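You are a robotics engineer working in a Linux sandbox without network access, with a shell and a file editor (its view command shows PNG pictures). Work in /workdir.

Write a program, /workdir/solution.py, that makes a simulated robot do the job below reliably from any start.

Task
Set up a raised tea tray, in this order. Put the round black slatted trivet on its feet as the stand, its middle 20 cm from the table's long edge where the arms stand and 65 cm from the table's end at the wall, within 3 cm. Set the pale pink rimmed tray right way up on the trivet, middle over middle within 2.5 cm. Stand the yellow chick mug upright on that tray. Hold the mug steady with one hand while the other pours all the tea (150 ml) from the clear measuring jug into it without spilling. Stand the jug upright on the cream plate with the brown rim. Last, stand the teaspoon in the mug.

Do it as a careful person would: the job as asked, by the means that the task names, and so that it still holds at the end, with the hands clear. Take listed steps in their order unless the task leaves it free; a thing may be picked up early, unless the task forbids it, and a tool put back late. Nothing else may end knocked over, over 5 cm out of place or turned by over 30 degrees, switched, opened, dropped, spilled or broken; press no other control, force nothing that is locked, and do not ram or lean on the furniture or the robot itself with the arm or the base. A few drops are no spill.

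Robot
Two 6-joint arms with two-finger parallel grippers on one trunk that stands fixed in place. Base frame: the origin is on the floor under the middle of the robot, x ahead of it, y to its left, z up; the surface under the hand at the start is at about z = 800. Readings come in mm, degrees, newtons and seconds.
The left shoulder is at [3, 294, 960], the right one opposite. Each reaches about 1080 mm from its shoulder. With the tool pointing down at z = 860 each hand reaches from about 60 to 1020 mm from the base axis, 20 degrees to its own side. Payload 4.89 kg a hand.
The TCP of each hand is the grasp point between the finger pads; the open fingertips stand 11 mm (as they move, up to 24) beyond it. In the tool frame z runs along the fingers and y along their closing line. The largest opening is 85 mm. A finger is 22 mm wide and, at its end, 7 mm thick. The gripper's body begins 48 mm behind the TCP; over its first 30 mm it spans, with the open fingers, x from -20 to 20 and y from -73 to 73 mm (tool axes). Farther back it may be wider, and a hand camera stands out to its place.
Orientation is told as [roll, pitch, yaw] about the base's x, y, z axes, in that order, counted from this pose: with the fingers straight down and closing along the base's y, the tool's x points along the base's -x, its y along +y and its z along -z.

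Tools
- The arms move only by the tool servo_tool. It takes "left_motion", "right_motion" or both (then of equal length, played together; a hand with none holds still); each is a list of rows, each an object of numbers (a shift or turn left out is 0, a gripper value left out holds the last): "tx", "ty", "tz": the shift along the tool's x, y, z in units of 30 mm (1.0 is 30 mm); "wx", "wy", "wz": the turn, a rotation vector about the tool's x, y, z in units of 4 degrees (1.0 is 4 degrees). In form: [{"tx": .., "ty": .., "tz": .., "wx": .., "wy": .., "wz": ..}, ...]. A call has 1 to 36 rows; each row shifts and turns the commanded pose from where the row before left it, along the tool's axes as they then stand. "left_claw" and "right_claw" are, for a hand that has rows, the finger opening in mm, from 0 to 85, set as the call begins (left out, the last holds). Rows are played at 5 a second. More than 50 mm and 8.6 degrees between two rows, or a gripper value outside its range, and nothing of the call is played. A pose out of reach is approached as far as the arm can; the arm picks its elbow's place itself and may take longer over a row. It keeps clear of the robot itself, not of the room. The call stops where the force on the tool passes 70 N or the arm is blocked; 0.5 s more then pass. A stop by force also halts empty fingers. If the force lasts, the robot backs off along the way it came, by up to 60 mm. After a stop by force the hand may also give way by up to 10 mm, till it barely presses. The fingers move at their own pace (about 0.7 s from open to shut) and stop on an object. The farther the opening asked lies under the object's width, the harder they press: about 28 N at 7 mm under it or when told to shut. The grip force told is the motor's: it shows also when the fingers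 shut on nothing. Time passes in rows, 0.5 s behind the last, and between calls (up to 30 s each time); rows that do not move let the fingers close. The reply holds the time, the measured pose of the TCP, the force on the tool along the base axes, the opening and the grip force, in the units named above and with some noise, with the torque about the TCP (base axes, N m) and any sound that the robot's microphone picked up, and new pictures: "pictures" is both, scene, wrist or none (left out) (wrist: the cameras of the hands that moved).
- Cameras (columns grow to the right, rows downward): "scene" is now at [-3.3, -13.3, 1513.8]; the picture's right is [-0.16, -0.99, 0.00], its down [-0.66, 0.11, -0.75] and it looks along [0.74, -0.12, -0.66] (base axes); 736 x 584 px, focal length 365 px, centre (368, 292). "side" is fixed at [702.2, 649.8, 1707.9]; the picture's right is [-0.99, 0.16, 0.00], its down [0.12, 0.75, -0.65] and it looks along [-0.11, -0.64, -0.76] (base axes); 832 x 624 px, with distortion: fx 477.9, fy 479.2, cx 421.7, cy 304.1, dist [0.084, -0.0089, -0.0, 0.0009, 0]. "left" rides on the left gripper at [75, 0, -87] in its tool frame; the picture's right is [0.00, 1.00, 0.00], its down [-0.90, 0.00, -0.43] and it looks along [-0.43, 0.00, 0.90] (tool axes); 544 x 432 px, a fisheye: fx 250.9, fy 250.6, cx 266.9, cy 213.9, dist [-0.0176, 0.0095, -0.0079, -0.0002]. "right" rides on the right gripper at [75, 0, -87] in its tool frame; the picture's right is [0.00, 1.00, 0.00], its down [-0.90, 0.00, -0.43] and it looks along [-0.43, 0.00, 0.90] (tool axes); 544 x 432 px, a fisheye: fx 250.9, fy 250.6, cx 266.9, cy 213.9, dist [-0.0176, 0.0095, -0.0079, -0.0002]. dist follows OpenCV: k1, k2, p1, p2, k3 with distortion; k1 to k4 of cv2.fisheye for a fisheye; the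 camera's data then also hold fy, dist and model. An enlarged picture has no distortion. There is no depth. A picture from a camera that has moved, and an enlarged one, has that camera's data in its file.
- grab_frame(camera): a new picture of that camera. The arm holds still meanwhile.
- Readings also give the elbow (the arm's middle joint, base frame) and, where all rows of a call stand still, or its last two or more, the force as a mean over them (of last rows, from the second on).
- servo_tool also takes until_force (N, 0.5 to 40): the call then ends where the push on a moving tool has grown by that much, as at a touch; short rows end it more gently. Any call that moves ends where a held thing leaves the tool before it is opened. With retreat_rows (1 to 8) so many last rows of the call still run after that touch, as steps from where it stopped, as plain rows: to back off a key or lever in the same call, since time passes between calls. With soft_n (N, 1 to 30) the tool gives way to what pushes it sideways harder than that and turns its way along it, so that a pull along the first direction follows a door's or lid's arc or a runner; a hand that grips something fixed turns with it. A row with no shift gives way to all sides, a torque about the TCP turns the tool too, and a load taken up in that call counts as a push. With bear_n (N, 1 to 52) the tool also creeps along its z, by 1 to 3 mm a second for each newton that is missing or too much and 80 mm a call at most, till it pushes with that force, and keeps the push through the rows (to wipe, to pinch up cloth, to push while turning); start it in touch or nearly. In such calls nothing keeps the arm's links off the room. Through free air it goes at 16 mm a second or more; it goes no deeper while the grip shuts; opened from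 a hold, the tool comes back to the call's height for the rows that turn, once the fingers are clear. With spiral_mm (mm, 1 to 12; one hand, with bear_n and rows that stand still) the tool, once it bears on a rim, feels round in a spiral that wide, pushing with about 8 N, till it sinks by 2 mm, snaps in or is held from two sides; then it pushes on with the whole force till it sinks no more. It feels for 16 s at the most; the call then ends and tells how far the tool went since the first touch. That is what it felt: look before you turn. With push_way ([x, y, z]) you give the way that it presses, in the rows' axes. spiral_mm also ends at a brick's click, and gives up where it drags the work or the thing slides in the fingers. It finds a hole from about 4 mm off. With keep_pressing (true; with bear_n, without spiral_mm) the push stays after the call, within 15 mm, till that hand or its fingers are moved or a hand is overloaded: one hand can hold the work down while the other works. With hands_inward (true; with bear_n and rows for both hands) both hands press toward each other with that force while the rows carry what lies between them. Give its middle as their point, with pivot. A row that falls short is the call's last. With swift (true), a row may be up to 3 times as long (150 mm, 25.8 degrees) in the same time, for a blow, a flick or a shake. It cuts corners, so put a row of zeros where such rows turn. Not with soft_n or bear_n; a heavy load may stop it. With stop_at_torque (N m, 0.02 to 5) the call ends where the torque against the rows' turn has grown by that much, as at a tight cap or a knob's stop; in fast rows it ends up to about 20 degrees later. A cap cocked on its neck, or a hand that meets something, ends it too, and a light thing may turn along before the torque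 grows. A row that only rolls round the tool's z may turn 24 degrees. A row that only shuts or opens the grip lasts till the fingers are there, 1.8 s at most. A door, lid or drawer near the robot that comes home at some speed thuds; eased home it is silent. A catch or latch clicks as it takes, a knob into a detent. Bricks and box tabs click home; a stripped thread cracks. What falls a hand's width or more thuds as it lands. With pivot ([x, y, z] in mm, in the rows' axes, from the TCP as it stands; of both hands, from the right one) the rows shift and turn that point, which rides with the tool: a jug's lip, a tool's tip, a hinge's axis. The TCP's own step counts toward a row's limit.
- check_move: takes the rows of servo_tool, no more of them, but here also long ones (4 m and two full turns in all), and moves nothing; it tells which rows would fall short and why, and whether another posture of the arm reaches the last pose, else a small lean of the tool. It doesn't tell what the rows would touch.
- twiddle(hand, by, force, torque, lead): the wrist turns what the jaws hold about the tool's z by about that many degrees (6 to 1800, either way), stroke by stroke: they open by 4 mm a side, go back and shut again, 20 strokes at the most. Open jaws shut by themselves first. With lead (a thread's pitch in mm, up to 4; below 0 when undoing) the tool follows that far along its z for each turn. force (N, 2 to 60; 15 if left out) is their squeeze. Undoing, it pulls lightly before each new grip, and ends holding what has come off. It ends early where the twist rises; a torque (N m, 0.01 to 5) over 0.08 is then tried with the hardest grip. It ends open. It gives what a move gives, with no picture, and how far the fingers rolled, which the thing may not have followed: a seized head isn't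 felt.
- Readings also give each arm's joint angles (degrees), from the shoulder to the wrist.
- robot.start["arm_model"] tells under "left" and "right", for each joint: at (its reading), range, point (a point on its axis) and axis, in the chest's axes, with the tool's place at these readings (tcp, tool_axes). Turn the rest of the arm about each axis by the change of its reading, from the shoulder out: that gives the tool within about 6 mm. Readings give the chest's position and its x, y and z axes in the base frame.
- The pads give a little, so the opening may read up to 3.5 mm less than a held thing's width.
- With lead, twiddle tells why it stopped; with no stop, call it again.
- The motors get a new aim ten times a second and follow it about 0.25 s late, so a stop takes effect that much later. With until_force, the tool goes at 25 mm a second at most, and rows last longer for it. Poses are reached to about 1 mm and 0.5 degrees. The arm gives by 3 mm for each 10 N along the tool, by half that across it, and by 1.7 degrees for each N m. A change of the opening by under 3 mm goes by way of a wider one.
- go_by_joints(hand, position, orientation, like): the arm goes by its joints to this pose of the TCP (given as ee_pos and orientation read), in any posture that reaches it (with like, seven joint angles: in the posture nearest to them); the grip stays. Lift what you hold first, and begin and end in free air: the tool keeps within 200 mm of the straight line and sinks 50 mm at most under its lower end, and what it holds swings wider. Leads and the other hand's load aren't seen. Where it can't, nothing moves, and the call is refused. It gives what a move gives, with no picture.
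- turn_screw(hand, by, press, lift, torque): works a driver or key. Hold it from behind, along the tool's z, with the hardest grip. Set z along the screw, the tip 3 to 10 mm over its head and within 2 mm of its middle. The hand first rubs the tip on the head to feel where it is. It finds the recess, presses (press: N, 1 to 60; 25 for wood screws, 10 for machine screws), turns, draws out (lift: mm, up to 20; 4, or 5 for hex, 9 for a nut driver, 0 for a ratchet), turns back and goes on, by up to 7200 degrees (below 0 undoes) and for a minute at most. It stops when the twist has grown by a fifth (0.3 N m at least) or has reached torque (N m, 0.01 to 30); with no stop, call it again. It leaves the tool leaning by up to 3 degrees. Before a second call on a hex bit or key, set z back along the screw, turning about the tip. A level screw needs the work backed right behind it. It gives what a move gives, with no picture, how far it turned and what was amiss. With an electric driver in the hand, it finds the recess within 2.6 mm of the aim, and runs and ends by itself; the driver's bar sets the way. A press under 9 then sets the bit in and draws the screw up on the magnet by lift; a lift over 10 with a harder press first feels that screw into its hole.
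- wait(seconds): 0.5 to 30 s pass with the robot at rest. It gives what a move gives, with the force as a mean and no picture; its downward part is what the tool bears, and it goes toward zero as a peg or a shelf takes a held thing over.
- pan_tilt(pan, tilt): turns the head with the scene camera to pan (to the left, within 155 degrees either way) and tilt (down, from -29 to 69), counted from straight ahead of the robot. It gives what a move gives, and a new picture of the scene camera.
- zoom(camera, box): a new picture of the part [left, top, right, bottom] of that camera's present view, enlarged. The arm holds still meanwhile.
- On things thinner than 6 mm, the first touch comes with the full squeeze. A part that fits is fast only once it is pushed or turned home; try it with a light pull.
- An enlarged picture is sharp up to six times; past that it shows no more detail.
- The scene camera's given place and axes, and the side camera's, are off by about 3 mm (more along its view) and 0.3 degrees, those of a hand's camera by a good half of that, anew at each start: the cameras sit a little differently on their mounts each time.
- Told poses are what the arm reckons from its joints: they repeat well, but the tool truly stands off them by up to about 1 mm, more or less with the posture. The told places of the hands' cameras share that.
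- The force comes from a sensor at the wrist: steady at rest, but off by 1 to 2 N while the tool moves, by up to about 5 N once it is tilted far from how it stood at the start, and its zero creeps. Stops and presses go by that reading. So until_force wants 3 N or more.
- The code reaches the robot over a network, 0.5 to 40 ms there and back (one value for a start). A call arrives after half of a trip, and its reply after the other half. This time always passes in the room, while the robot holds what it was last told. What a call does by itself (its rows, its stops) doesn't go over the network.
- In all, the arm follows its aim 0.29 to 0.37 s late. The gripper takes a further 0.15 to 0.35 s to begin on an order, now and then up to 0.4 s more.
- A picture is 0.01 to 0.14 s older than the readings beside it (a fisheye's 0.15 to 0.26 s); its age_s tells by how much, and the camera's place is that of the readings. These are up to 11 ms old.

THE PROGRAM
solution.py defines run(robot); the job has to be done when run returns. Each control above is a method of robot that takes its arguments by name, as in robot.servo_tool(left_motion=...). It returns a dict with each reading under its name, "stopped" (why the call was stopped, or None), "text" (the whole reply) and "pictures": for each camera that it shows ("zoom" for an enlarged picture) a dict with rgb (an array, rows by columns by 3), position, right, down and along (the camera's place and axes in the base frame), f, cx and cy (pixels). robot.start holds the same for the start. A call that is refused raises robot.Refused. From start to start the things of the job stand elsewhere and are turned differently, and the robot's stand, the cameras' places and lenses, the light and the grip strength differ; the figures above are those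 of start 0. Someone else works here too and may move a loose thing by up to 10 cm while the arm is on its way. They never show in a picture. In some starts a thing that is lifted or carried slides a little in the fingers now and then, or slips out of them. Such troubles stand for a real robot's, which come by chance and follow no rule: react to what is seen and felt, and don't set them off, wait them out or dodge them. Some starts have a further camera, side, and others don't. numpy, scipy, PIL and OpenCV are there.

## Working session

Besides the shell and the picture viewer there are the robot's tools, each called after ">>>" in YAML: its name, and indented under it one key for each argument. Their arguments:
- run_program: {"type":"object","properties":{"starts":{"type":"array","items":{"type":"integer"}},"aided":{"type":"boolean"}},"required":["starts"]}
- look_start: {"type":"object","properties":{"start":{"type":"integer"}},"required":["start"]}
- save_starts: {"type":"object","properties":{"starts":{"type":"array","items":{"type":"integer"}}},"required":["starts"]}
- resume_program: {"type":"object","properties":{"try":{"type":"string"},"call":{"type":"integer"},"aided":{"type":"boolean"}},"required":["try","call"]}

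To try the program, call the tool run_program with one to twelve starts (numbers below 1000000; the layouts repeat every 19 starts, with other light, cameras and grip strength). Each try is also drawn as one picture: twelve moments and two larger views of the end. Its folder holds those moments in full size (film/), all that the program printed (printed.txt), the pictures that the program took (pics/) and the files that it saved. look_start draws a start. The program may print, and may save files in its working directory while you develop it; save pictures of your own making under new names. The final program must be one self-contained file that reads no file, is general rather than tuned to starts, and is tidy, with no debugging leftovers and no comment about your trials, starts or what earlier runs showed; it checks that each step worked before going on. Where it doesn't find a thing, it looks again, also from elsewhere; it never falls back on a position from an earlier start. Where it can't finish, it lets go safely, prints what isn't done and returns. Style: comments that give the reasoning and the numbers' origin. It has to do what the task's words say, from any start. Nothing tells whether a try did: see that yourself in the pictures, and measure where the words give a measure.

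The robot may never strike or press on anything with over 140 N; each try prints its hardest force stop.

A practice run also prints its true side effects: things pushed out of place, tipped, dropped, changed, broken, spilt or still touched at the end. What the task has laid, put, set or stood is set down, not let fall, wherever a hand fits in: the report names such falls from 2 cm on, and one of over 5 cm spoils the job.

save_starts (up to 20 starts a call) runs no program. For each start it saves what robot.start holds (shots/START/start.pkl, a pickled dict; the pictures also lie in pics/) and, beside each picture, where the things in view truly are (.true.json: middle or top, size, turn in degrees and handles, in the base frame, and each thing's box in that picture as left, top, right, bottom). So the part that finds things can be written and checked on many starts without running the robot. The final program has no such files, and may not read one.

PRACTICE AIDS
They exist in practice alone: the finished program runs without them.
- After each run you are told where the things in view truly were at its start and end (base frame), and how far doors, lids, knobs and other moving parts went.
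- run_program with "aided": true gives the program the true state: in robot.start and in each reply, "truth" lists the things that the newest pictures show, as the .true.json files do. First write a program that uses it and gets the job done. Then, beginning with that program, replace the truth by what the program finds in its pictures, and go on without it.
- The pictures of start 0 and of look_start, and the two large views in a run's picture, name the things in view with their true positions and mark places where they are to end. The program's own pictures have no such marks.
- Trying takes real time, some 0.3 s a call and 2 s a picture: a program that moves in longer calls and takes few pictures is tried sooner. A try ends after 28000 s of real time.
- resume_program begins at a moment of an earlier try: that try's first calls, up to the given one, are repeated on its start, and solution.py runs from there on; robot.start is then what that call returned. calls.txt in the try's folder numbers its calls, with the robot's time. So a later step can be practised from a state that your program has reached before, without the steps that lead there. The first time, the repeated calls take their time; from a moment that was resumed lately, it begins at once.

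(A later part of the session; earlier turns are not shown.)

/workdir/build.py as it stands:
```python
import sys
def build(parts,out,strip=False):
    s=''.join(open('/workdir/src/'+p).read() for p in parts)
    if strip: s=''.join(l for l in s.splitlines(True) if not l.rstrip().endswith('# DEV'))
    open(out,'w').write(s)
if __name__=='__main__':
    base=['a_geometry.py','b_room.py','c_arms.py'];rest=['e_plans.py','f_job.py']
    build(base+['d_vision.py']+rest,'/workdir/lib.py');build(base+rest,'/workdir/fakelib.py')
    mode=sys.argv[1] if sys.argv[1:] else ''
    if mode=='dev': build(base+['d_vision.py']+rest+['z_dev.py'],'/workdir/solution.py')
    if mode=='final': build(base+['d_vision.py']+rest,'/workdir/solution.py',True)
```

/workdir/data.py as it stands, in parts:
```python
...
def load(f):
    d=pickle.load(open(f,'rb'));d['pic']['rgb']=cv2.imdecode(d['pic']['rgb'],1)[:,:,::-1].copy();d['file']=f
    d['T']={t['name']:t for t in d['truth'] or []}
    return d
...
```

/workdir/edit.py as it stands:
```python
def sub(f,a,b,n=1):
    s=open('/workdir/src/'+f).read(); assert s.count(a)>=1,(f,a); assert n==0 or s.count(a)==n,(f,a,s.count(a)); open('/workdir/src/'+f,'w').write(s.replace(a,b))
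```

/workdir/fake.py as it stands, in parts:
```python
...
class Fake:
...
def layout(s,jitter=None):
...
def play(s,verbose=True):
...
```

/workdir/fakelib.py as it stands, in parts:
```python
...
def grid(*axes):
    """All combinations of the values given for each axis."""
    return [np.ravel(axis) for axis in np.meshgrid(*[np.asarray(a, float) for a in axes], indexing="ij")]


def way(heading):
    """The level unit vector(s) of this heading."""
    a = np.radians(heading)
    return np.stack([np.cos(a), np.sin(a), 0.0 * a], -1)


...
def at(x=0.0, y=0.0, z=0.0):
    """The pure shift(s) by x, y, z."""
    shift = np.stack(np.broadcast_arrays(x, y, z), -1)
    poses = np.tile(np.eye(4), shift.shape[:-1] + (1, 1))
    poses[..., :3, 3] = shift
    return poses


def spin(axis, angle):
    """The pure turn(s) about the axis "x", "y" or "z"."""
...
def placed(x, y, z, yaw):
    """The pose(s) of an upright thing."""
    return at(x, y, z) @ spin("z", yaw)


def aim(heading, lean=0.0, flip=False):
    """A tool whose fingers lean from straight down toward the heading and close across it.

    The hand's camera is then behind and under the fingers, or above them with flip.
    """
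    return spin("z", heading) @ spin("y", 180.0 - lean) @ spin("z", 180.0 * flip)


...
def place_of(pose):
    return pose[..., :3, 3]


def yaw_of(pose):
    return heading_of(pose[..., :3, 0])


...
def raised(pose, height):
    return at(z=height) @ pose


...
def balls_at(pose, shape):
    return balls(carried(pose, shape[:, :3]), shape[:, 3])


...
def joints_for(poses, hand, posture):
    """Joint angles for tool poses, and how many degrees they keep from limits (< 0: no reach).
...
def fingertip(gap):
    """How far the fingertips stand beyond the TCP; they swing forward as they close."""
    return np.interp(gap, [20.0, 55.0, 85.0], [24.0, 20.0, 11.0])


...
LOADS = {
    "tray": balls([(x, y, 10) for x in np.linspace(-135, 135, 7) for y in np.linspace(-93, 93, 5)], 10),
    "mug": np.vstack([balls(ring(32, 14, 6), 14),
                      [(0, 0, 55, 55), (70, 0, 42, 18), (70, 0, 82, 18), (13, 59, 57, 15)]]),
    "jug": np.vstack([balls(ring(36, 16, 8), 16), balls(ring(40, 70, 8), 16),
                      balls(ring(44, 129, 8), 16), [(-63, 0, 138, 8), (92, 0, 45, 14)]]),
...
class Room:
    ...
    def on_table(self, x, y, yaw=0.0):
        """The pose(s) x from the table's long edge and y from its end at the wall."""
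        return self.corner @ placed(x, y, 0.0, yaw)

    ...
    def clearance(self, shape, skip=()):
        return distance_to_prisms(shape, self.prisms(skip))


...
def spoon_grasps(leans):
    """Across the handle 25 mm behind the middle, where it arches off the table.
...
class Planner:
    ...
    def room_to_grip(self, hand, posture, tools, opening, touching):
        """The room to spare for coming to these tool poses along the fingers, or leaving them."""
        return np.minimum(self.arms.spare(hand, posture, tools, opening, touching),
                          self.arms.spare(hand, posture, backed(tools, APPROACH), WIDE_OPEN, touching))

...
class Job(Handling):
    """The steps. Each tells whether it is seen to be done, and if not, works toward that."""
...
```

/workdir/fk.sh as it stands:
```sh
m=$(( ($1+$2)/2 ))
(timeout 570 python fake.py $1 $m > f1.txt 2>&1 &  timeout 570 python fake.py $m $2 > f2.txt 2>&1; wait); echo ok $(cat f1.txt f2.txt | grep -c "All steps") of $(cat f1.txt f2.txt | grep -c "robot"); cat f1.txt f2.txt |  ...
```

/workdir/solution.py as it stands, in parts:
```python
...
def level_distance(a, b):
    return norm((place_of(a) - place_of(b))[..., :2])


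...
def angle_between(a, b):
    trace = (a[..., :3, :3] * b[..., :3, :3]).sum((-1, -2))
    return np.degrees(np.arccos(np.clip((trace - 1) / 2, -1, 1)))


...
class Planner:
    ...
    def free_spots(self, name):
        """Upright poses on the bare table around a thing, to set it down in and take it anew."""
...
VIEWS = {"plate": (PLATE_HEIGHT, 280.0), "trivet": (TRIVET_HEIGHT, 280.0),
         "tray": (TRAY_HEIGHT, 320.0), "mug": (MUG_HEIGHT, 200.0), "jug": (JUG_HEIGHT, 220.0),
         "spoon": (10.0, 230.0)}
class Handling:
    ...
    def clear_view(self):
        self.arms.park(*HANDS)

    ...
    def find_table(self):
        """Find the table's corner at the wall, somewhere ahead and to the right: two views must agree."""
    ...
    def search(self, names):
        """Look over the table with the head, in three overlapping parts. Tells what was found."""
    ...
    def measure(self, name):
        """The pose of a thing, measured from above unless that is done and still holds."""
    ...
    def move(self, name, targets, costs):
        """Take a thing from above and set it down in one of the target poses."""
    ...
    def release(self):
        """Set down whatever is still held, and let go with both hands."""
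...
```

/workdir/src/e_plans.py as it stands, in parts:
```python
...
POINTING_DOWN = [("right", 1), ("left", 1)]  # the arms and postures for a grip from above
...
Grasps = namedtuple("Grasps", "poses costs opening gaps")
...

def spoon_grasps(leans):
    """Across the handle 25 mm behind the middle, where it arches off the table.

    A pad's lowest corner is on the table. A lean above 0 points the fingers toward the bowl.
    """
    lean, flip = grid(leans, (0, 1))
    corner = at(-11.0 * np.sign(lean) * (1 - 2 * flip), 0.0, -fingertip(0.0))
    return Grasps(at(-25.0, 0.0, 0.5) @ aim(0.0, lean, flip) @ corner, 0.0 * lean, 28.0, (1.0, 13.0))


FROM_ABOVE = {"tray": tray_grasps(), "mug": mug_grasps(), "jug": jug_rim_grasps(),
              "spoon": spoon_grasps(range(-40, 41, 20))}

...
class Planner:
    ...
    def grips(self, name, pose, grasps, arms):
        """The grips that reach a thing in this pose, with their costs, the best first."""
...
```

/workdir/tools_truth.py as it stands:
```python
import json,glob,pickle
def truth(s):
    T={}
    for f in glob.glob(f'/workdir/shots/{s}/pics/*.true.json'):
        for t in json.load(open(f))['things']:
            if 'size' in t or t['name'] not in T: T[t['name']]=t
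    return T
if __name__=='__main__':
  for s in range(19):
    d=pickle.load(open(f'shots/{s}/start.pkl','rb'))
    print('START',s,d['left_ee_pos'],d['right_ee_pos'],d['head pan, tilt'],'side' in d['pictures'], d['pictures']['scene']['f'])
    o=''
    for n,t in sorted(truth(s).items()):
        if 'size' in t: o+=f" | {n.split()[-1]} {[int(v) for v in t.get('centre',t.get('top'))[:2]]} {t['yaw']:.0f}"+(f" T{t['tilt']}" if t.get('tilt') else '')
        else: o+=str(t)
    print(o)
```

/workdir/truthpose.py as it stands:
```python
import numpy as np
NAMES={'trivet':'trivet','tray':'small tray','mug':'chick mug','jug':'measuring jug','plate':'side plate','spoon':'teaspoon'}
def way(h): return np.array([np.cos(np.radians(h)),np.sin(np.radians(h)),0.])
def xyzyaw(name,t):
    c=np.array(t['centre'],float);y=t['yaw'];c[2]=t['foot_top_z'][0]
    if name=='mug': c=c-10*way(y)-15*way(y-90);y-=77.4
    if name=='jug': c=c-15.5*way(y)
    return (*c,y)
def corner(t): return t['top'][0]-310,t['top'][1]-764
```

View /workdir/view/a.png

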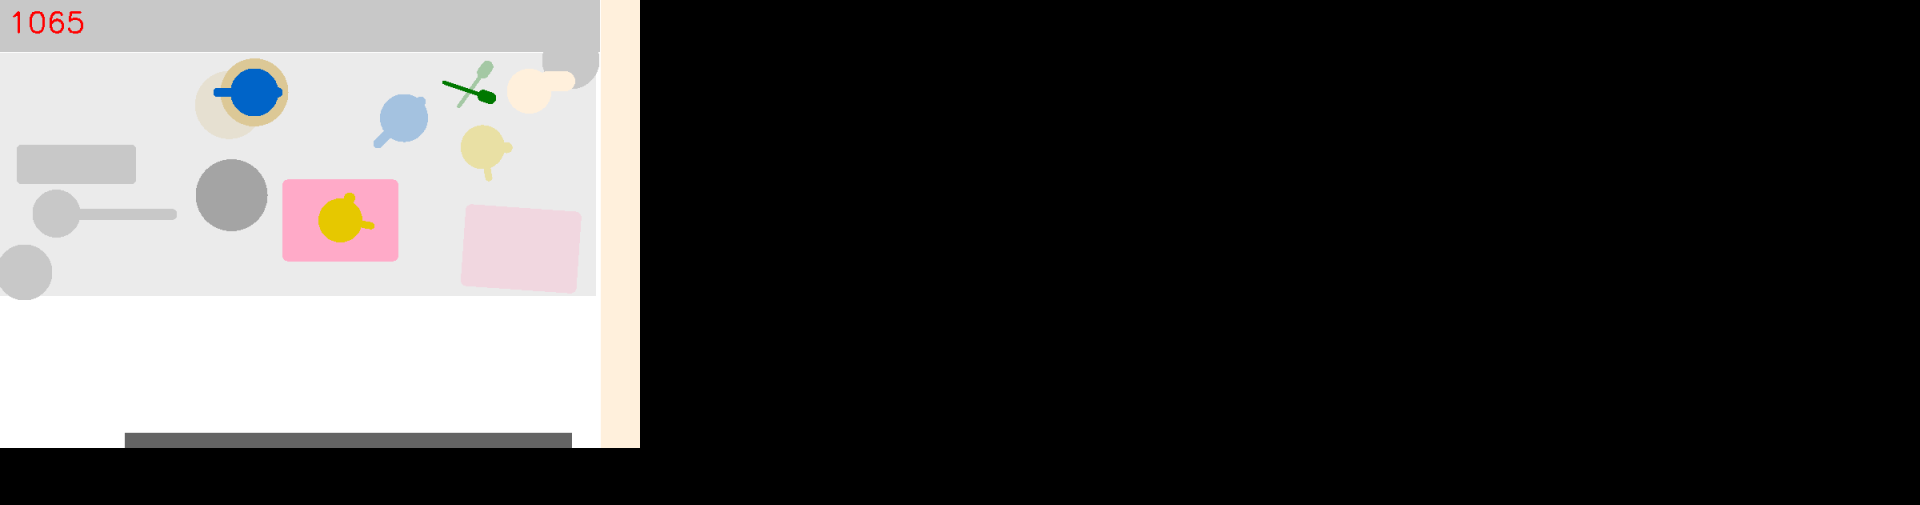

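```bash
cd /workdir && cat > t30.py <<'EOF'
import fake,sys,io,contextlib
from fake import *
for s in map(int,sys.argv[1:]):
    keep=[];F=fake.Fake
    class G(F):
        def __init__(s,*a): F.__init__(s,*a);keep.append(s)
    fake.Fake=G
    with contextlib.redirect_stdout(io.StringIO()): fake.play(s)
    fake.Fake=F;j=keep[0].job
    sp=j.things.get('spoon')
    print(s,place_of(sp),yaw_of(sp),place_of(j.room.corner))
    g=spoon_grasps(range(-60,61,10))
    for h in ('right','left'):
      for post in (1,-1):
        T=sp@g.poses
        print(h,post,'free',np.round(joints_for(T,h,post)[1]).astype(int))
        print(h,post,'room',np.round(j.plan.room_to_grip(h,post,T,28.,('spoon','table'))).astype(int))
EOF
python t30.py 1065; bash fk.sh 19 79
```

```text
1065 [1003.82028897 -301.30801916  800.        ] -108.7372320632883 [ 480. -630.  800.]
right 1 free [ 12  12  16  16  11  11   1   1 -18 -18 -18 -18 -18 -18 -18 -18 -18 -18
 -18 -18 -18 -18 -18 -18 -18 -18]
right 1 room [-94 -94 -67 -67 -33 -33 -59 -59 -36 -36 -36 -36 -36 -36 -36 -36 -36 -36
 -36 -36 -36 -36 -36 -36 -36 -36]
right -1 free [-18 -18 -18 -18 -18 -18 -18 -18 -18 -18 -18 -18 -18 -18 -18 -18 -18 -18
 -18 -18 -18 -18 -18 -18 -18 -18]
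right -1 room [-36 -36 -36 -36 -36 -36 -36 -36 -36 -36 -36 -36 -36 -36 -36 -36 -36 -36
 -36 -36 -36 -36 -36 -36 -36 -36]
left 1 free [-18 -18 -18 -18 -18 -18 -18 -18 -18 -18 -18 -18 -18 -18 -18 -18 -18 -18
 -18 -18 -18 -18 -18 -18 -18 -18]
left 1 room [-36 -36 -36 -36 -36 -36 -36 -36 -36 -36 -36 -36 -36 -36 -36 -36 -36 -36
 -36 -36 -36 -36 -36 -36 -36 -36]
left -1 free [-18 -18 -18 -18 -18 -18 -18 -18 -18 -18 -18 -18 -18 -18 -18 -18 -18 -18
 -18 -18 -18 -18 -18 -18 -18 -18]
left -1 room [-36 -36 -36 -36 -36 -36 -36 -36 -36 -36 -36 -36 -36 -36 -36 -36 -36 -36
 -36 -36 -36 -36 -36 -36 -36 -36]
ok 60 of 60
      1 Trying to stand the jug on the plate: no grip takes the jug to its place.
      1 59 robot 347s calls 115 cpu 6.3 push tray:r14 mug:r0 jug:r10 mug:r50 jug:l90 jug:l4 spoon:r29
```

```bash
cd /workdir && python - <<'EOF'
from edit import sub
f='src/e_plans.py'
sub(f,'''def spoon_grasps(leans):
    """Across the handle 25 mm behind the middle, where it arches off the table.

    A pad's lowest corner is on the table. A lean above 0 points the fingers toward the bowl.
    """
    lean, flip = grid(leans, (0, 1))
    corner = at(-11.0 * np.sign(lean) * (1 - 2 * flip), 0.0, -fingertip(0.0))
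    return Grasps(at(-25.0, 0.0, 0.5) @ aim(0.0, lean, flip) @ corner, 0.0 * lean, 28.0, (1.0, 13.0))
''','''def spoon_grasps(leans, rolls=(0,)):
    """Across the handle 25 mm behind the middle, where it arches off the table.

    A pad's lowest corner is on the table. A lean above 0 points the fingers toward the bowl.
    A roll about the handle reaches further, but one pad then stands higher: a last resort.
    """
    lean, roll, flip = grid(leans, rolls, (0, 1))
    corner = at(-11.0 * np.sign(lean) * (1 - 2 * flip), 0.0, -fingertip(0.0))
    height = 0.5 + 21.0 * np.abs(np.sin(np.radians(roll)))  # an open finger's back is 21 mm out
    poses = at(-25.0, 0.0, height) @ spin("x", roll) @ aim(0.0, lean, flip) @ corner
    return Grasps(poses, 20.0 * np.abs(roll), 28.0, (1.0, 13.0))
''')
sub(f,'"spoon": spoon_grasps(range(-40, 41, 20))}','"spoon": spoon_grasps(range(-40, 41, 10), (0, -6, 6, -12, 12))}')
EOF
python build.py; python fake.py 1065 1066 | tail -3; python - <<'EOF'
import sys;sys.path.insert(0,'/workdir')
from fake import *
for s in range(19):
    c,th=layout(s);print(s,c,np.round(place_of(th['spoon'])),round(yaw_of(th['spoon'])))
EOF
```

```text
Trying to stand the spoon in the mug: no grip takes the spoon to its place.
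Not done: stand the spoon in the mug.
1065 robot 291s calls 90 cpu 10.5 push tray:r14 mug:r0 jug:r20 mug:r50 jug:l74 MOVED-spoon
0 (430.0, -630.0) [838. -85. 800.] -176
1 (480.0, -630.0) [ 972. -255.  800.] -112
2 (480.0, -680.0) [ 757. -244.  800.] -29
3 (430.0, -630.0) [ 844. -128.  800.] 27
4 (430.0, -580.0) [ 832. -280.  800.] -95
5 (480.0, -630.0) [ 908. -161.  800.] 22
6 (180.0, -580.0) [ 655. -298.  800.] -124
7 (380.0, -680.0) [ 761. -312.  800.] -168
8 (480.0, -630.0) [ 829. -369.  800.] 145
9 (430.0, -630.0) [ 904. -261.  800.] 21
10 (430.0, -580.0) [ 805. -160.  800.] 118
11 (380.0, -680.0) [ 699. -363.  800.] 151
12 (430.0, -630.0) [ 957. -161.  800.] 156
13 (380.0, -630.0) [ 724. -240.  800.] -85
14 (430.0, -680.0) [ 895. -242.  800.] -132
15 (380.0, -630.0) [ 780. -318.  800.] 163
16 (480.0, -630.0) [ 747. -324.  800.] 77
17 (430.0, -680.0) [ 944. -174.  800.] 53
18 (430.0, -680.0) [ 915. -239.  800.] 158Traceback (most recent call last):
  File "<stdin>", line 3, in <module>
  File "/workdir/edit.py", line 2, in sub
    s=open('/workdir/src/'+f).read(); assert s.count(a)>=1,(f,a); assert n==0 or s.count(a)==n,(f,a,s.count(a)); open('/workdir/src/'+f,'w').write(s.replace(a,b))
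      ~~~~^^^^^^^^^^^^^^^^^^^
FileNotFoundError: [Errno 2] No such file or directory: '/workdir/src/src/e_plans.py'
```

```bash
cd /workdir && python - <<'EOF'
from edit import sub
f='e_plans.py'
sub(f,'''def spoon_grasps(leans):
    """Across the handle 25 mm behind the middle, where it arches off the table.

    A pad's lowest corner is on the table. A lean above 0 points the fingers toward the bowl.
    """
    lean, flip = grid(leans, (0, 1))
    corner = at(-11.0 * np.sign(lean) * (1 - 2 * flip), 0.0, -fingertip(0.0))
    return Grasps(at(-25.0, 0.0, 0.5) @ aim(0.0, lean, flip) @ corner, 0.0 * lean, 28.0, (1.0, 13.0))
''','''def spoon_grasps(leans, rolls=(0,)):
    """Across the handle 25 mm behind the middle, where it arches off the table.

    A pad's lowest corner is on the table. A lean above 0 points the fingers toward the bowl.
    A roll about the handle reaches further, but one pad then stands higher: a last resort.
    """
    lean, roll, flip = grid(leans, rolls, (0, 1))
    corner = at(-11.0 * np.sign(lean) * (1 - 2 * flip), 0.0, -fingertip(0.0))
    height = 0.5 + 21.0 * np.abs(np.sin(np.radians(roll)))  # an open finger's back is 21 mm out
    poses = at(-25.0, 0.0, height) @ spin("x", roll) @ aim(0.0, lean, flip) @ corner
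    return Grasps(poses, 20.0 * np.abs(roll), 28.0, (1.0, 13.0))
''')
sub(f,'"spoon": spoon_grasps(range(-40, 41, 20))}','"spoon": spoon_grasps(range(-40, 41, 10), (0, -6, 6, -12, 12))}')
EOF
python build.py; python fake.py 1065 1066 | tail -3; cat > t31.py <<'EOF'
# share of moved spoons that no grip takes
from fake import *
import io,contextlib,fake
rng=np.random.default_rng(1)
for s in range(19):
    c,th=layout(s)
    r=Fake(pickle.load(open(f'shots/{s}/start.pkl','rb')));j=Job(r);r.job=j;j.room.corner=at(*c,800.)
    g=j.room.on_table(200,650,90)
    j.things.update(trivet=g,tray=raised(g,18),mug=placed(*place_of(g)[:2],821,-100),plate=th['plate'],jug=raised(th['plate'],5))
    bad=[];n=0
    for k in range(60):
        P=at(*(rng.uniform(45,100)*way(rng.uniform(0,360))))@th['spoon']@spin('z',rng.uniform(-8,8))
        if not(j.room.clearance(balls_at(P,LOADS['spoon']),('spoon','table'))>15 and P[0,3]<c[0]+590): continue
        n+=1;j.things['spoon']=P
        gs=j.plan.grips('spoon',P,FROM_ABOVE['spoon'],POINTING_DOWN)
        g0=j.plan.grips('spoon',P,spoon_grasps(range(-40,41,20)),POINTING_DOWN)
        bad.append((not gs,not g0))
    print(s,n,np.sum(bad,0))
EOF
python t31.py
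```

```text
Trying to stand the spoon in the mug: mover.
All steps are done.
1065 robot 360s calls 118 cpu 8.0 push tray:r14 mug:r0 jug:r20 mug:r50 jug:l74 MOVED-spoon spoon:r15 spoon:r40
0 40 [0 0]
1 56 [ 1 23]
2 33 [0 0]
3 54 [0 3]
4 60 [0 1]
5 59 [0 1]
6 59 [ 7 19]
7 60 [0 0]
8 60 [0 0]
9 53 [0 0]
10 49 [0 0]
11 60 [0 0]
12 31 [0 0]
13 50 [0 0]
14 58 [0 0]
15 60 [0 0]
16 60 [0 0]
17 45 [0 0]
18 50 [0 0]
```

```bash
cd /workdir && python build.py dev && cat >> solution.py <<'EOF'


def _run(robot):
    def run():
        job = Job(robot)
        job.room.corner = job.find_table(); job.search(VIEWS)
        for lean, roll in ((0, 12), (30, -12), (-30, 12), (20, -18), (0, 18)):
            FROM_ABOVE["spoon"] = spoon_grasps((lean, -lean), (roll, -roll))
            try:
                job.measure("spoon")
                spots, costs = job.plan.free_spots("spoon")
                job.move("spoon", spots, costs + 0.3 * level_distance(spots, job.room.on_table(300, 400)))
                want = job.things["spoon"]; got = job.measure("spoon")
                print(lean, roll, "ok", round(level_distance(want, got), 1), round(angle_between(want, got), 1))
            except Trouble as t:
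                print(lean, roll, t); job.release()
        job.clear_view()
    run()
EOF
```

```text
(no output)
```

>>> run_program:
  starts: [0,7]
  aided: true

```text
start 0: the program ran to its end; ended at 211 s after 96 calls; force stops 0; side effects: none; picture: runs/021_start0/film.png
truly, at the start (base frame, mm): trivet middle [508.0, 70.0, 809.0], turned -96.0 degrees; back table top [740.0, 134.0, 800.0], turned 90.0 degrees; small tray middle [579.0, -463.0, 810.0], turned 90.0 degrees; chick mug middle [819.0, -469.0, 857.0], turned 176.0 degrees; measuring jug middle [893.0, 63.0, 872.0], turned -176.0 degrees; side plate middle [822.0, 307.0, 809.0], turned 27.0 degrees; teaspoon middle [838.0, -85.0, 807.0], turned -176.0 degrees
truly, at the end (base frame, mm): trivet middle [508.0, 70.0, 809.0], turned -96.0 degrees; back table top [740.0, 134.0, 800.0], turned 90.0 degrees; small tray middle [579.0, -463.0, 810.0], turned 90.0 degrees; chick mug middle [819.0, -469.0, 857.0], turned 176.0 degrees; measuring jug middle [893.0, 63.0, 872.0], turned -176.0 degrees; side plate middle [822.0, 307.0, 809.0], turned 27.0 degrees; teaspoon middle [724.0, -178.0, 807.0], turned 158.0 degrees
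truly, parts that move: lamp head turns from -30 (shut) to 50 (open) degrees: -0.4 at the start, -0.4 to -0.4 on the way, -0.4 at the end
0 12 ok 9.3 10.5
30 -12 ok 4.0 4.0
-30 12 ok 0.8 1.5
20 -18 the spoon is not between the fingers (gap 0.0 mm)
0 18 ok 8.8 22.4
calls 96 clock 210.9 cpu 31.1

start 7: the program ran to its end; ended at 192 s after 96 calls; force stops 0; side effects: none; picture: runs/021_start7/film.png
truly, at the start (base frame, mm): trivet middle [530.0, 152.0, 809.0], turned 103.0 degrees; back table top [690.0, 84.0, 800.0], turned 90.0 degrees; small tray middle [531.0, -295.0, 810.0], turned 90.0 degrees; chick mug middle [767.0, -490.0, 857.0], turned -169.0 degrees; measuring jug middle [872.0, -18.0, 872.0], turned 113.0 degrees; side plate middle [777.0, 328.0, 809.0], turned 91.0 degrees; teaspoon middle [761.0, -312.0, 807.0], turned -168.0 degrees
truly, at the end (base frame, mm): trivet middle [530.0, 152.0, 809.0], turned 103.0 degrees; back table top [690.0, 84.0, 800.0], turned 90.0 degrees; small tray middle [531.0, -295.0, 810.0], turned 90.0 degrees; chick mug middle [767.0, -490.0, 857.0], turned -169.0 degrees; measuring jug middle [872.0, -18.0, 872.0], turned 113.0 degrees; side plate middle [777.0, 328.0, 809.0], turned 91.0 degrees; teaspoon middle [730.0, -294.0, 807.0], turned -119.0 degrees
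truly, parts that move: lamp head turns from -30 (shut) to 50 (open) degrees: -0.4 at the start, -0.4 to -0.4 on the way, -0.4 at the end; lamp button slides from 0 (shut) to 2 (open) mm: -0 at the start, -0 to -0 on the way, -0 at the end
0 12 ok 3.1 0.8
30 -12 ok 0.4 0.4
-30 12 ok 9.3 16.0
20 -18 the right arm stopped: stopped in row 5 (right hand): the held thing left the tool; the commanded pose is now the measured one
0 18 ok 1.4 2.6
calls 96 clock 192.4 cpu 30.3
```

```bash
cd /workdir && python build.py dev && cp -r src src_c6
```

```text
(no output)
```

>>> run_program:
  starts: [116,101,106,125,126,127,128,129,130,131,132,133]
  aided: true

```text
start 116: the program ran to its end; ended at 374 s after 155 calls; force stops 0; side effects: none; picture: runs/022_start116/film.png
truly, at the start (base frame, mm): trivet middle [621.0, 10.0, 809.0], turned -128.0 degrees; back table top [790.0, 84.0, 800.0], turned 90.0 degrees; small tray middle [553.0, -410.0, 810.0], turned 90.0 degrees; chick mug middle [896.0, -426.0, 857.0], turned 62.0 degrees; measuring jug middle [922.0, -30.0, 872.0], turned -59.0 degrees; side plate middle [893.0, 262.0, 809.0], turned -88.0 degrees; teaspoon middle [757.0, -244.0, 807.0], turned -29.0 degrees
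truly, at the end (base frame, mm): trivet middle [675.0, -30.0, 809.0], turned -128.0 degrees; back table top [790.0, 84.0, 800.0], turned 90.0 degrees; small tray middle [680.0, -27.0, 828.0], turned 90.0 degrees; chick mug middle [684.0, -41.0, 878.0], turned -29.0 degrees; measuring jug middle [887.0, 279.0, 877.0], turned 105.0 degrees; side plate middle [893.0, 262.0, 809.0], turned -88.0 degrees; teaspoon middle [681.0, -9.0, 891.0], turned -76.0 degrees
truly, parts that move: lamp head turns from -30 (shut) to 50 (open) degrees: -0.4 at the start, -0.4 to -0.4 on the way, -0.4 at the end; lamp button slides from 0 (shut) to 2 (open) mm: -0 at the start, -0 to -0 on the way, -0 at the end; thermometer button slides from 0 (shut) to 2 (open) mm: -0 at the start, -0 to -0 on the way, -0 at the end
All steps are done.
calls 155 clock 373.9 cpu 36.1

start 101: the program ran to its end; ended at 392 s after 168 calls; force stops 0; side effects: none; picture: runs/022_start101/film.png
truly, at the start (base frame, mm): trivet middle [279.0, 219.0, 809.0], turned -176.0 degrees; back table top [490.0, 184.0, 800.0], turned 90.0 degrees; small tray middle [336.0, -183.0, 810.0], turned 90.0 degrees; chick mug middle [502.0, -510.0, 857.0], turned 132.0 degrees; measuring jug middle [619.0, 87.0, 872.0], turned -125.0 degrees; side plate middle [587.0, 329.0, 809.0], turned 130.0 degrees; teaspoon middle [655.0, -298.0, 807.0], turned -124.0 degrees; lamp head middle [703.0, -402.0, 1135.0], turned to -0.4 degrees (shut -30.0, open 50.0)
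truly, at the end (base frame, mm): trivet middle [377.0, 75.0, 809.0], turned -171.0 degrees; back table top [490.0, 184.0, 800.0], turned 90.0 degrees; small tray middle [381.0, 76.0, 828.0], turned 90.0 degrees; chick mug middle [392.0, 58.0, 878.0], turned -20.0 degrees; measuring jug middle [580.0, 339.0, 877.0], turned 121.0 degrees; side plate middle [587.0, 329.0, 809.0], turned 130.0 degrees; teaspoon middle [384.0, 89.0, 891.0], turned -73.0 degrees; lamp head middle [703.0, -402.0, 1135.0], turned to -0.4 degrees (shut -30.0, open 50.0)
truly, parts that move: lamp head turns from -30 (shut) to 50 (open) degrees: -0.4 at the start, -0.4 to -0.4 on the way, -0.4 at the end; lamp button slides from 0 (shut) to 2 (open) mm: -0 at the start, -0 to -0 on the way, -0 at the end; thermometer button slides from 0 (shut) to 2 (open) mm: -0 at the start, -0 to -0 on the way, -0 at the end
Trying to put the trivet in its place: the trivet is no longer seen where it was.
All steps are done.
calls 168 clock 392.4 cpu 41.3

start 106: the program ran to its end; ended at 445 s after 188 calls; force stops 0; side effects: none; picture: runs/022_start106/film.png
truly, at the start (base frame, mm): trivet middle [469.0, 171.0, 809.0], turned 21.0 degrees; back table top [690.0, 84.0, 800.0], turned 90.0 degrees; small tray middle [477.0, -347.0, 810.0], turned 90.0 degrees; chick mug middle [704.0, -540.0, 857.0], turned 178.0 degrees; measuring jug middle [813.0, -22.0, 872.0], turned -35.0 degrees; side plate middle [818.0, 346.0, 809.0], turned -17.0 degrees; teaspoon middle [699.0, -363.0, 807.0], turned 151.0 degrees
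truly, at the end (base frame, mm): trivet middle [577.0, -23.0, 809.0], turned 16.0 degrees; back table top [690.0, 84.0, 800.0], turned 90.0 degrees; small tray middle [578.0, -20.0, 828.0], turned 90.0 degrees; chick mug middle [582.0, -37.0, 878.0], turned -25.0 degrees; measuring jug middle [809.0, 362.0, 877.0], turned 122.0 degrees; side plate middle [818.0, 347.0, 809.0], turned -17.0 degrees; teaspoon middle [597.0, -26.0, 893.0], turned 159.0 degrees
truly, parts that move: lamp head turns from -30 (shut) to 50 (open) degrees: -0.4 at the start, -0.4 to -0.4 on the way, -0.4 at the end; lamp button slides from 0 (shut) to 2 (open) mm: -0 at the start, -0 to -0 on the way, -0 at the end; thermometer button slides from 0 (shut) to 2 (open) mm: -0 at the start, -0 to -0 on the way, -0 at the end
Trying to set the tray on the trivet: the right arm stopped: stopped in row 6 (right hand): the held thing left the tool; the commanded pose is now the measured one.
All steps are done.
calls 188 clock 445.4 cpu 48.7

start 125: the program ran to its end; ended at 513 s after 214 calls; force stops 0; side effects: none; picture: runs/022_start125/film.png
truly, at the start (base frame, mm): trivet middle [469.0, 171.0, 809.0], turned 21.0 degrees; back table top [690.0, 84.0, 800.0], turned 90.0 degrees; small tray middle [477.0, -347.0, 810.0], turned 90.0 degrees; chick mug middle [704.0, -540.0, 857.0], turned 178.0 degrees; measuring jug middle [813.0, -22.0, 872.0], turned -35.0 degrees; side plate middle [818.0, 346.0, 809.0], turned -17.0 degrees; teaspoon middle [699.0, -363.0, 807.0], turned 151.0 degrees; lamp head middle [903.0, -502.0, 1135.0], turned to -0.4 degrees (shut -30.0, open 50.0)
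truly, at the end (base frame, mm): trivet middle [579.0, -28.0, 809.0], turned 20.0 degrees; back table top [690.0, 84.0, 800.0], turned 90.0 degrees; small tray middle [581.0, -25.0, 828.0], turned 90.0 degrees; chick mug middle [586.0, -43.0, 878.0], turned -18.0 degrees; measuring jug middle [810.0, 366.0, 877.0], turned 115.0 degrees; side plate middle [818.0, 346.0, 809.0], turned -17.0 degrees; teaspoon middle [595.0, -32.0, 892.0], turned 142.0 degrees
truly, parts that move: lamp head turns from -30 (shut) to 50 (open) degrees: -0.4 at the start, -0.4 to -0.4 on the way, -0.4 at the end; lamp button slides from 0 (shut) to 2 (open) mm: -0 at the start, -0 to -0 on the way, -0 at the end; thermometer button slides from 0 (shut) to 2 (open) mm: -0 at the start, -0 to -0 on the way, -0 at the end
Trying to pour the tea into the mug: the jug is no longer seen where it was.
Trying to stand the spoon in the mug: the spoon is no longer seen where it was.
All steps are done.
calls 214 clock 513.2 cpu 54.8

start 126: the program ran to its end; ended at 423 s after 174 calls; force stops 0; side effects: none; picture: runs/022_start126/film.png
truly, at the start (base frame, mm): trivet middle [518.0, 154.0, 809.0], turned -80.0 degrees; back table top [740.0, 134.0, 800.0], turned 90.0 degrees; small tray middle [712.0, -259.0, 810.0], turned 90.0 degrees; chick mug middle [957.0, -369.0, 857.0], turned -14.0 degrees; measuring jug middle [887.0, -7.0, 872.0], turned -20.0 degrees; side plate middle [856.0, 269.0, 809.0], turned 24.0 degrees; teaspoon middle [957.0, -161.0, 807.0], turned 156.0 degrees
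truly, at the end (base frame, mm): trivet middle [628.0, 24.0, 809.0], turned -82.0 degrees; back table top [740.0, 134.0, 800.0], turned 90.0 degrees; small tray middle [627.0, 27.0, 828.0], turned 90.0 degrees; chick mug middle [635.0, 12.0, 878.0], turned -22.0 degrees; measuring jug middle [855.0, 285.0, 877.0], turned 89.0 degrees; side plate middle [856.0, 269.0, 809.0], turned 24.0 degrees; teaspoon middle [647.0, 31.0, 892.0], turned -178.0 degrees
truly, parts that move: lamp head turns from -30 (shut) to 50 (open) degrees: -0.4 at the start, -0.4 to -0.4 on the way, -0.4 at the end; lamp button slides from 0 (shut) to 2 (open) mm: -0 at the start, -0 to -0 on the way, -0 at the end; thermometer button slides from 0 (shut) to 2 (open) mm: -0 at the start, -0 to -0 on the way, -0 at the end
All steps are done.
calls 174 clock 422.6 cpu 41.7

start 127: the program ran to its end; ended at 402 s after 166 calls; force stops 0; side effects: none; picture: runs/022_start127/film.png
truly, at the start (base frame, mm): trivet middle [535.0, 310.0, 809.0], turned -10.0 degrees; back table top [690.0, 134.0, 800.0], turned 90.0 degrees; small tray middle [518.0, -248.0, 810.0], turned 90.0 degrees; chick mug middle [852.0, -380.0, 857.0], turned 7.0 degrees; measuring jug middle [892.0, 67.0, 872.0], turned 5.0 degrees; side plate middle [839.0, 308.0, 809.0], turned 30.0 degrees; teaspoon middle [724.0, -240.0, 807.0], turned -85.0 degrees; lamp head middle [902.0, -452.0, 1135.0], turned to -0.4 degrees (shut -30.0, open 50.0)
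truly, at the end (base frame, mm): trivet middle [577.0, 14.0, 809.0], turned -2.0 degrees; back table top [690.0, 134.0, 800.0], turned 90.0 degrees; small tray middle [573.0, 16.0, 828.0], turned 90.0 degrees; chick mug middle [565.0, 2.0, 878.0], turned -28.0 degrees; measuring jug middle [835.0, 327.0, 877.0], turned 106.0 degrees; side plate middle [839.0, 308.0, 809.0], turned 30.0 degrees; teaspoon middle [571.0, 31.0, 891.0], turned -120.0 degrees
truly, parts that move: lamp head turns from -30 (shut) to 50 (open) degrees: -0.4 at the start, -0.4 to -0.4 on the way, -0.4 at the end; lamp button slides from 0 (shut) to 2 (open) mm: -0 at the start, -0 to -0 on the way, -0 at the end; thermometer button slides from 0 (shut) to 2 (open) mm: -0 at the start, -0 to -0 on the way, -0 at the end
Trying to put the trivet in its place: the trivet is no longer seen where it was.
All steps are done.
calls 166 clock 402.0 cpu 38.8

start 128: the program ran to its end; ended at 540 s after 234 calls; force stops 0; side effects: none; picture: runs/022_start128/film.png
truly, at the start (base frame, mm): trivet middle [618.0, 180.0, 809.0], turned -114.0 degrees; back table top [740.0, 84.0, 800.0], turned 90.0 degrees; small tray middle [548.0, -357.0, 810.0], turned 90.0 degrees; chick mug middle [815.0, -448.0, 857.0], turned 34.0 degrees; measuring jug middle [900.0, -40.0, 872.0], turned 110.0 degrees; side plate middle [936.0, 375.0, 809.0], turned 75.0 degrees; teaspoon middle [895.0, -242.0, 807.0], turned -132.0 degrees; lamp head middle [953.0, -502.0, 1135.0], turned to -0.4 degrees (shut -30.0, open 50.0)
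truly, at the end (base frame, mm): trivet middle [631.0, -33.0, 809.0], turned -114.0 degrees; back table top [740.0, 84.0, 800.0], turned 90.0 degrees; small tray middle [627.0, -31.0, 828.0], turned 90.0 degrees; chick mug middle [633.0, -44.0, 878.0], turned -23.0 degrees; measuring jug middle [932.0, 394.0, 877.0], turned 115.0 degrees; side plate middle [936.0, 375.0, 809.0], turned 75.0 degrees; teaspoon middle [620.0, -14.0, 892.0], turned -48.0 degrees
truly, parts that move: lamp head turns from -30 (shut) to 50 (open) degrees: -0.4 at the start, -0.4 to -0.4 on the way, -0.4 at the end; lamp button slides from 0 (shut) to 2 (open) mm: -0 at the start, -0 to -0 on the way, -0 at the end; thermometer button slides from 0 (shut) to 2 (open) mm: -0 at the start, -0 to -0 on the way, -0 at the end
Trying to stand the spoon in the mug: the right arm stopped: stopped in row 11 (right hand): the held thing left the tool; the commanded pose is now the measured one.
All steps are done.
calls 234 clock 539.9 cpu 62.5

start 129: the program ran to its end; ended at 464 s after 199 calls; force stops 0; side effects: none; picture: runs/022_start129/film.png
truly, at the start (base frame, mm): trivet middle [554.0, 104.0, 809.0], turned 24.0 degrees; back table top [690.0, 134.0, 800.0], turned 90.0 degrees; small tray middle [528.0, -375.0, 810.0], turned 90.0 degrees; chick mug middle [741.0, -547.0, 857.0], turned 6.0 degrees; measuring jug middle [803.0, 110.0, 872.0], turned -98.0 degrees; side plate middle [810.0, 341.0, 809.0], turned -68.0 degrees; teaspoon middle [780.0, -318.0, 807.0], turned 163.0 degrees; lamp head middle [902.0, -452.0, 1135.0], turned to -0.4 degrees (shut -30.0, open 50.0)
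truly, at the end (base frame, mm): trivet middle [581.0, 22.0, 809.0], turned 24.0 degrees; back table top [690.0, 134.0, 800.0], turned 90.0 degrees; small tray middle [577.0, 23.0, 828.0], turned 90.0 degrees; chick mug middle [584.0, 1.0, 878.0], turned -30.0 degrees; measuring jug middle [806.0, 351.0, 877.0], turned 91.0 degrees; side plate middle [810.0, 341.0, 809.0], turned -68.0 degrees; teaspoon middle [576.0, 33.0, 892.0], turned -59.0 degrees
truly, parts that move: lamp head turns from -30 (shut) to 50 (open) degrees: -0.4 at the start, -0.4 to -0.4 on the way, -0.4 at the end; lamp button slides from 0 (shut) to 2 (open) mm: -0 at the start, -0 to -0 on the way, -0 at the end; thermometer button slides from 0 (shut) to 2 (open) mm: -0 at the start, -0 to -0 on the way, -0 at the end
Trying to stand the spoon in the mug: the spoon is no longer seen where it was.
Trying to stand the spoon in the mug: the right arm stopped: stopped in row 18 (right hand): the held thing left the tool; the commanded pose is now the measured one.
All steps are done.
calls 199 clock 464.0 cpu 55.4

start 130: the program ran to its end; ended at 442 s after 184 calls; force stops 0; side effects: none; picture: runs/022_start130/film.png
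truly, at the start (base frame, mm): trivet middle [694.0, 277.0, 809.0], turned -176.0 degrees; back table top [790.0, 134.0, 800.0], turned 90.0 degrees; small tray middle [600.0, -284.0, 810.0], turned 90.0 degrees; chick mug middle [886.0, -494.0, 857.0], turned -120.0 degrees; measuring jug middle [918.0, -191.0, 872.0], turned 85.0 degrees; side plate middle [936.0, 372.0, 809.0], turned 42.0 degrees; teaspoon middle [747.0, -324.0, 807.0], turned 77.0 degrees
truly, at the end (base frame, mm): trivet middle [677.0, 20.0, 809.0], turned -168.0 degrees; back table top [790.0, 134.0, 800.0], turned 90.0 degrees; small tray middle [678.0, 21.0, 828.0], turned 90.0 degrees; chick mug middle [673.0, 9.0, 878.0], turned -21.0 degrees; measuring jug middle [938.0, 386.0, 877.0], turned 90.0 degrees; side plate middle [936.0, 372.0, 809.0], turned 42.0 degrees; teaspoon middle [682.0, 15.0, 893.0], turned 132.0 degrees
truly, parts that move: thermometer button slides from 0 (shut) to 2 (open) mm: -0 at the start, -0 to -0 on the way, -0 at the end; lamp head turns from -30 (shut) to 50 (open) degrees: -0.4 at the start, -0.4 to -0.4 on the way, -0.4 at the end; lamp button slides from 0 (shut) to 2 (open) mm: -0 at the start, -0 to -0 on the way, -0 at the end
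Trying to put the trivet in its place: the trivet is no longer seen where it was.
All steps are done.
calls 184 clock 442.3 cpu 44.9

start 131: the program ran to its end; ended at 436 s after 174 calls; force stops 0; side effects: none; picture: runs/022_start131/film.png
truly, at the start (base frame, mm): trivet middle [657.0, 95.0, 809.0], turned 79.0 degrees; back table top [740.0, 84.0, 800.0], turned 90.0 degrees; small tray middle [622.0, -425.0, 810.0], turned 90.0 degrees; chick mug middle [861.0, -437.0, 857.0], turned -178.0 degrees; measuring jug middle [878.0, 34.0, 872.0], turned -180.0 degrees; side plate middle [908.0, 347.0, 809.0], turned -87.0 degrees; teaspoon middle [944.0, -174.0, 807.0], turned 53.0 degrees; lamp head middle [953.0, -502.0, 1135.0], turned to -0.4 degrees (shut -30.0, open 50.0)
truly, at the end (base frame, mm): trivet middle [631.0, -30.0, 809.0], turned 79.0 degrees; back table top [740.0, 84.0, 800.0], turned 90.0 degrees; small tray middle [632.0, -29.0, 828.0], turned 90.0 degrees; chick mug middle [638.0, -51.0, 878.0], turned -26.0 degrees; measuring jug middle [897.0, 337.0, 877.0], turned -122.0 degrees; side plate middle [908.0, 347.0, 809.0], turned -87.0 degrees; teaspoon middle [640.0, -49.0, 893.0], turned 106.0 degrees
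truly, parts that move: lamp head turns from -30 (shut) to 50 (open) degrees: -0.4 at the start, -0.4 to -0.4 on the way, -0.4 at the end; thermometer button slides from 0 (shut) to 2 (open) mm: -0 at the start, -0 to -0 on the way, -0 at the end; lamp button slides from 0 (shut) to 2 (open) mm: -0 at the start, -0 to -0 on the way, -0 at the end
Trying to stand the spoon in the mug: the spoon is not between the fingers (gap 0.0 mm).
All steps are done.
calls 174 clock 435.7 cpu 42.5

start 132: the program ran to its end; ended at 512 s after 216 calls; force stops 0; side effects: none; picture: runs/022_start132/film.png
truly, at the start (base frame, mm): trivet middle [552.0, 60.0, 809.0], turned -113.0 degrees; back table top [740.0, 84.0, 800.0], turned 90.0 degrees; small tray middle [662.0, -400.0, 810.0], turned 90.0 degrees; chick mug middle [891.0, -390.0, 857.0], turned -88.0 degrees; measuring jug middle [905.0, -28.0, 872.0], turned -64.0 degrees; side plate middle [837.0, 257.0, 809.0], turned -80.0 degrees; teaspoon middle [915.0, -239.0, 807.0], turned 158.0 degrees; lamp head middle [953.0, -502.0, 1135.0], turned to -0.4 degrees (shut -30.0, open 50.0)
truly, at the end (base frame, mm): trivet middle [628.0, -29.0, 809.0], turned -112.0 degrees; back table top [740.0, 84.0, 800.0], turned 90.0 degrees; small tray middle [629.0, -27.0, 828.0], turned 90.0 degrees; chick mug middle [630.0, -44.0, 878.0], turned -21.0 degrees; measuring jug middle [840.0, 273.0, 877.0], turned 78.0 degrees; side plate middle [837.0, 257.0, 809.0], turned -80.0 degrees; teaspoon middle [627.0, -40.0, 892.0], turned 89.0 degrees
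truly, parts that move: lamp head turns from -30 (shut) to 50 (open) degrees: -0.4 at the start, -0.4 to -0.4 on the way, -0.4 at the end; lamp button slides from 0 (shut) to 2 (open) mm: -0 at the start, -0 to -0 on the way, -0 at the end; thermometer button slides from 0 (shut) to 2 (open) mm: -0 at the start, -0 to -0 on the way, -0 at the end
Trying to stand the mug on the tray: the tray is no longer seen where it was.
Trying to stand the jug on the plate: the plate is no longer seen where it was.
All steps are done.
calls 216 clock 512.1 cpu 49.5

start 133: the program ran to its end; ended at 446 s after 181 calls; force stops 0; side effects: none; picture: runs/022_start133/film.png
truly, at the start (base frame, mm): trivet middle [508.0, 70.0, 809.0], turned -96.0 degrees; back table top [740.0, 134.0, 800.0], turned 90.0 degrees; small tray middle [579.0, -463.0, 810.0], turned 90.0 degrees; chick mug middle [819.0, -469.0, 857.0], turned 176.0 degrees; measuring jug middle [893.0, 63.0, 872.0], turned -176.0 degrees; side plate middle [822.0, 307.0, 809.0], turned 27.0 degrees; teaspoon middle [838.0, -85.0, 807.0], turned -176.0 degrees
truly, at the end (base frame, mm): trivet middle [629.0, 19.0, 809.0], turned -96.0 degrees; back table top [740.0, 134.0, 800.0], turned 90.0 degrees; small tray middle [634.0, 21.0, 828.0], turned 90.0 degrees; chick mug middle [644.0, 1.0, 878.0], turned -21.0 degrees; measuring jug middle [823.0, 319.0, 877.0], turned 106.0 degrees; side plate middle [822.0, 307.0, 809.0], turned 27.0 degrees; teaspoon middle [656.0, 16.0, 892.0], turned -179.0 degrees
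truly, parts that move: lamp head turns from -30 (shut) to 50 (open) degrees: -0.4 at the start, -0.4 to -0.4 on the way, -0.4 at the end; lamp button slides from 0 (shut) to 2 (open) mm: -0 at the start, -0 to -0 on the way, -0 at the end; thermometer button slides from 0 (shut) to 2 (open) mm: -0 at the start, -0 to -0 on the way, -0 at the end
Trying to stand the spoon in the mug: the spoon is no longer seen where it was.
All steps are done.
calls 181 clock 446.1 cpu 45.6
```

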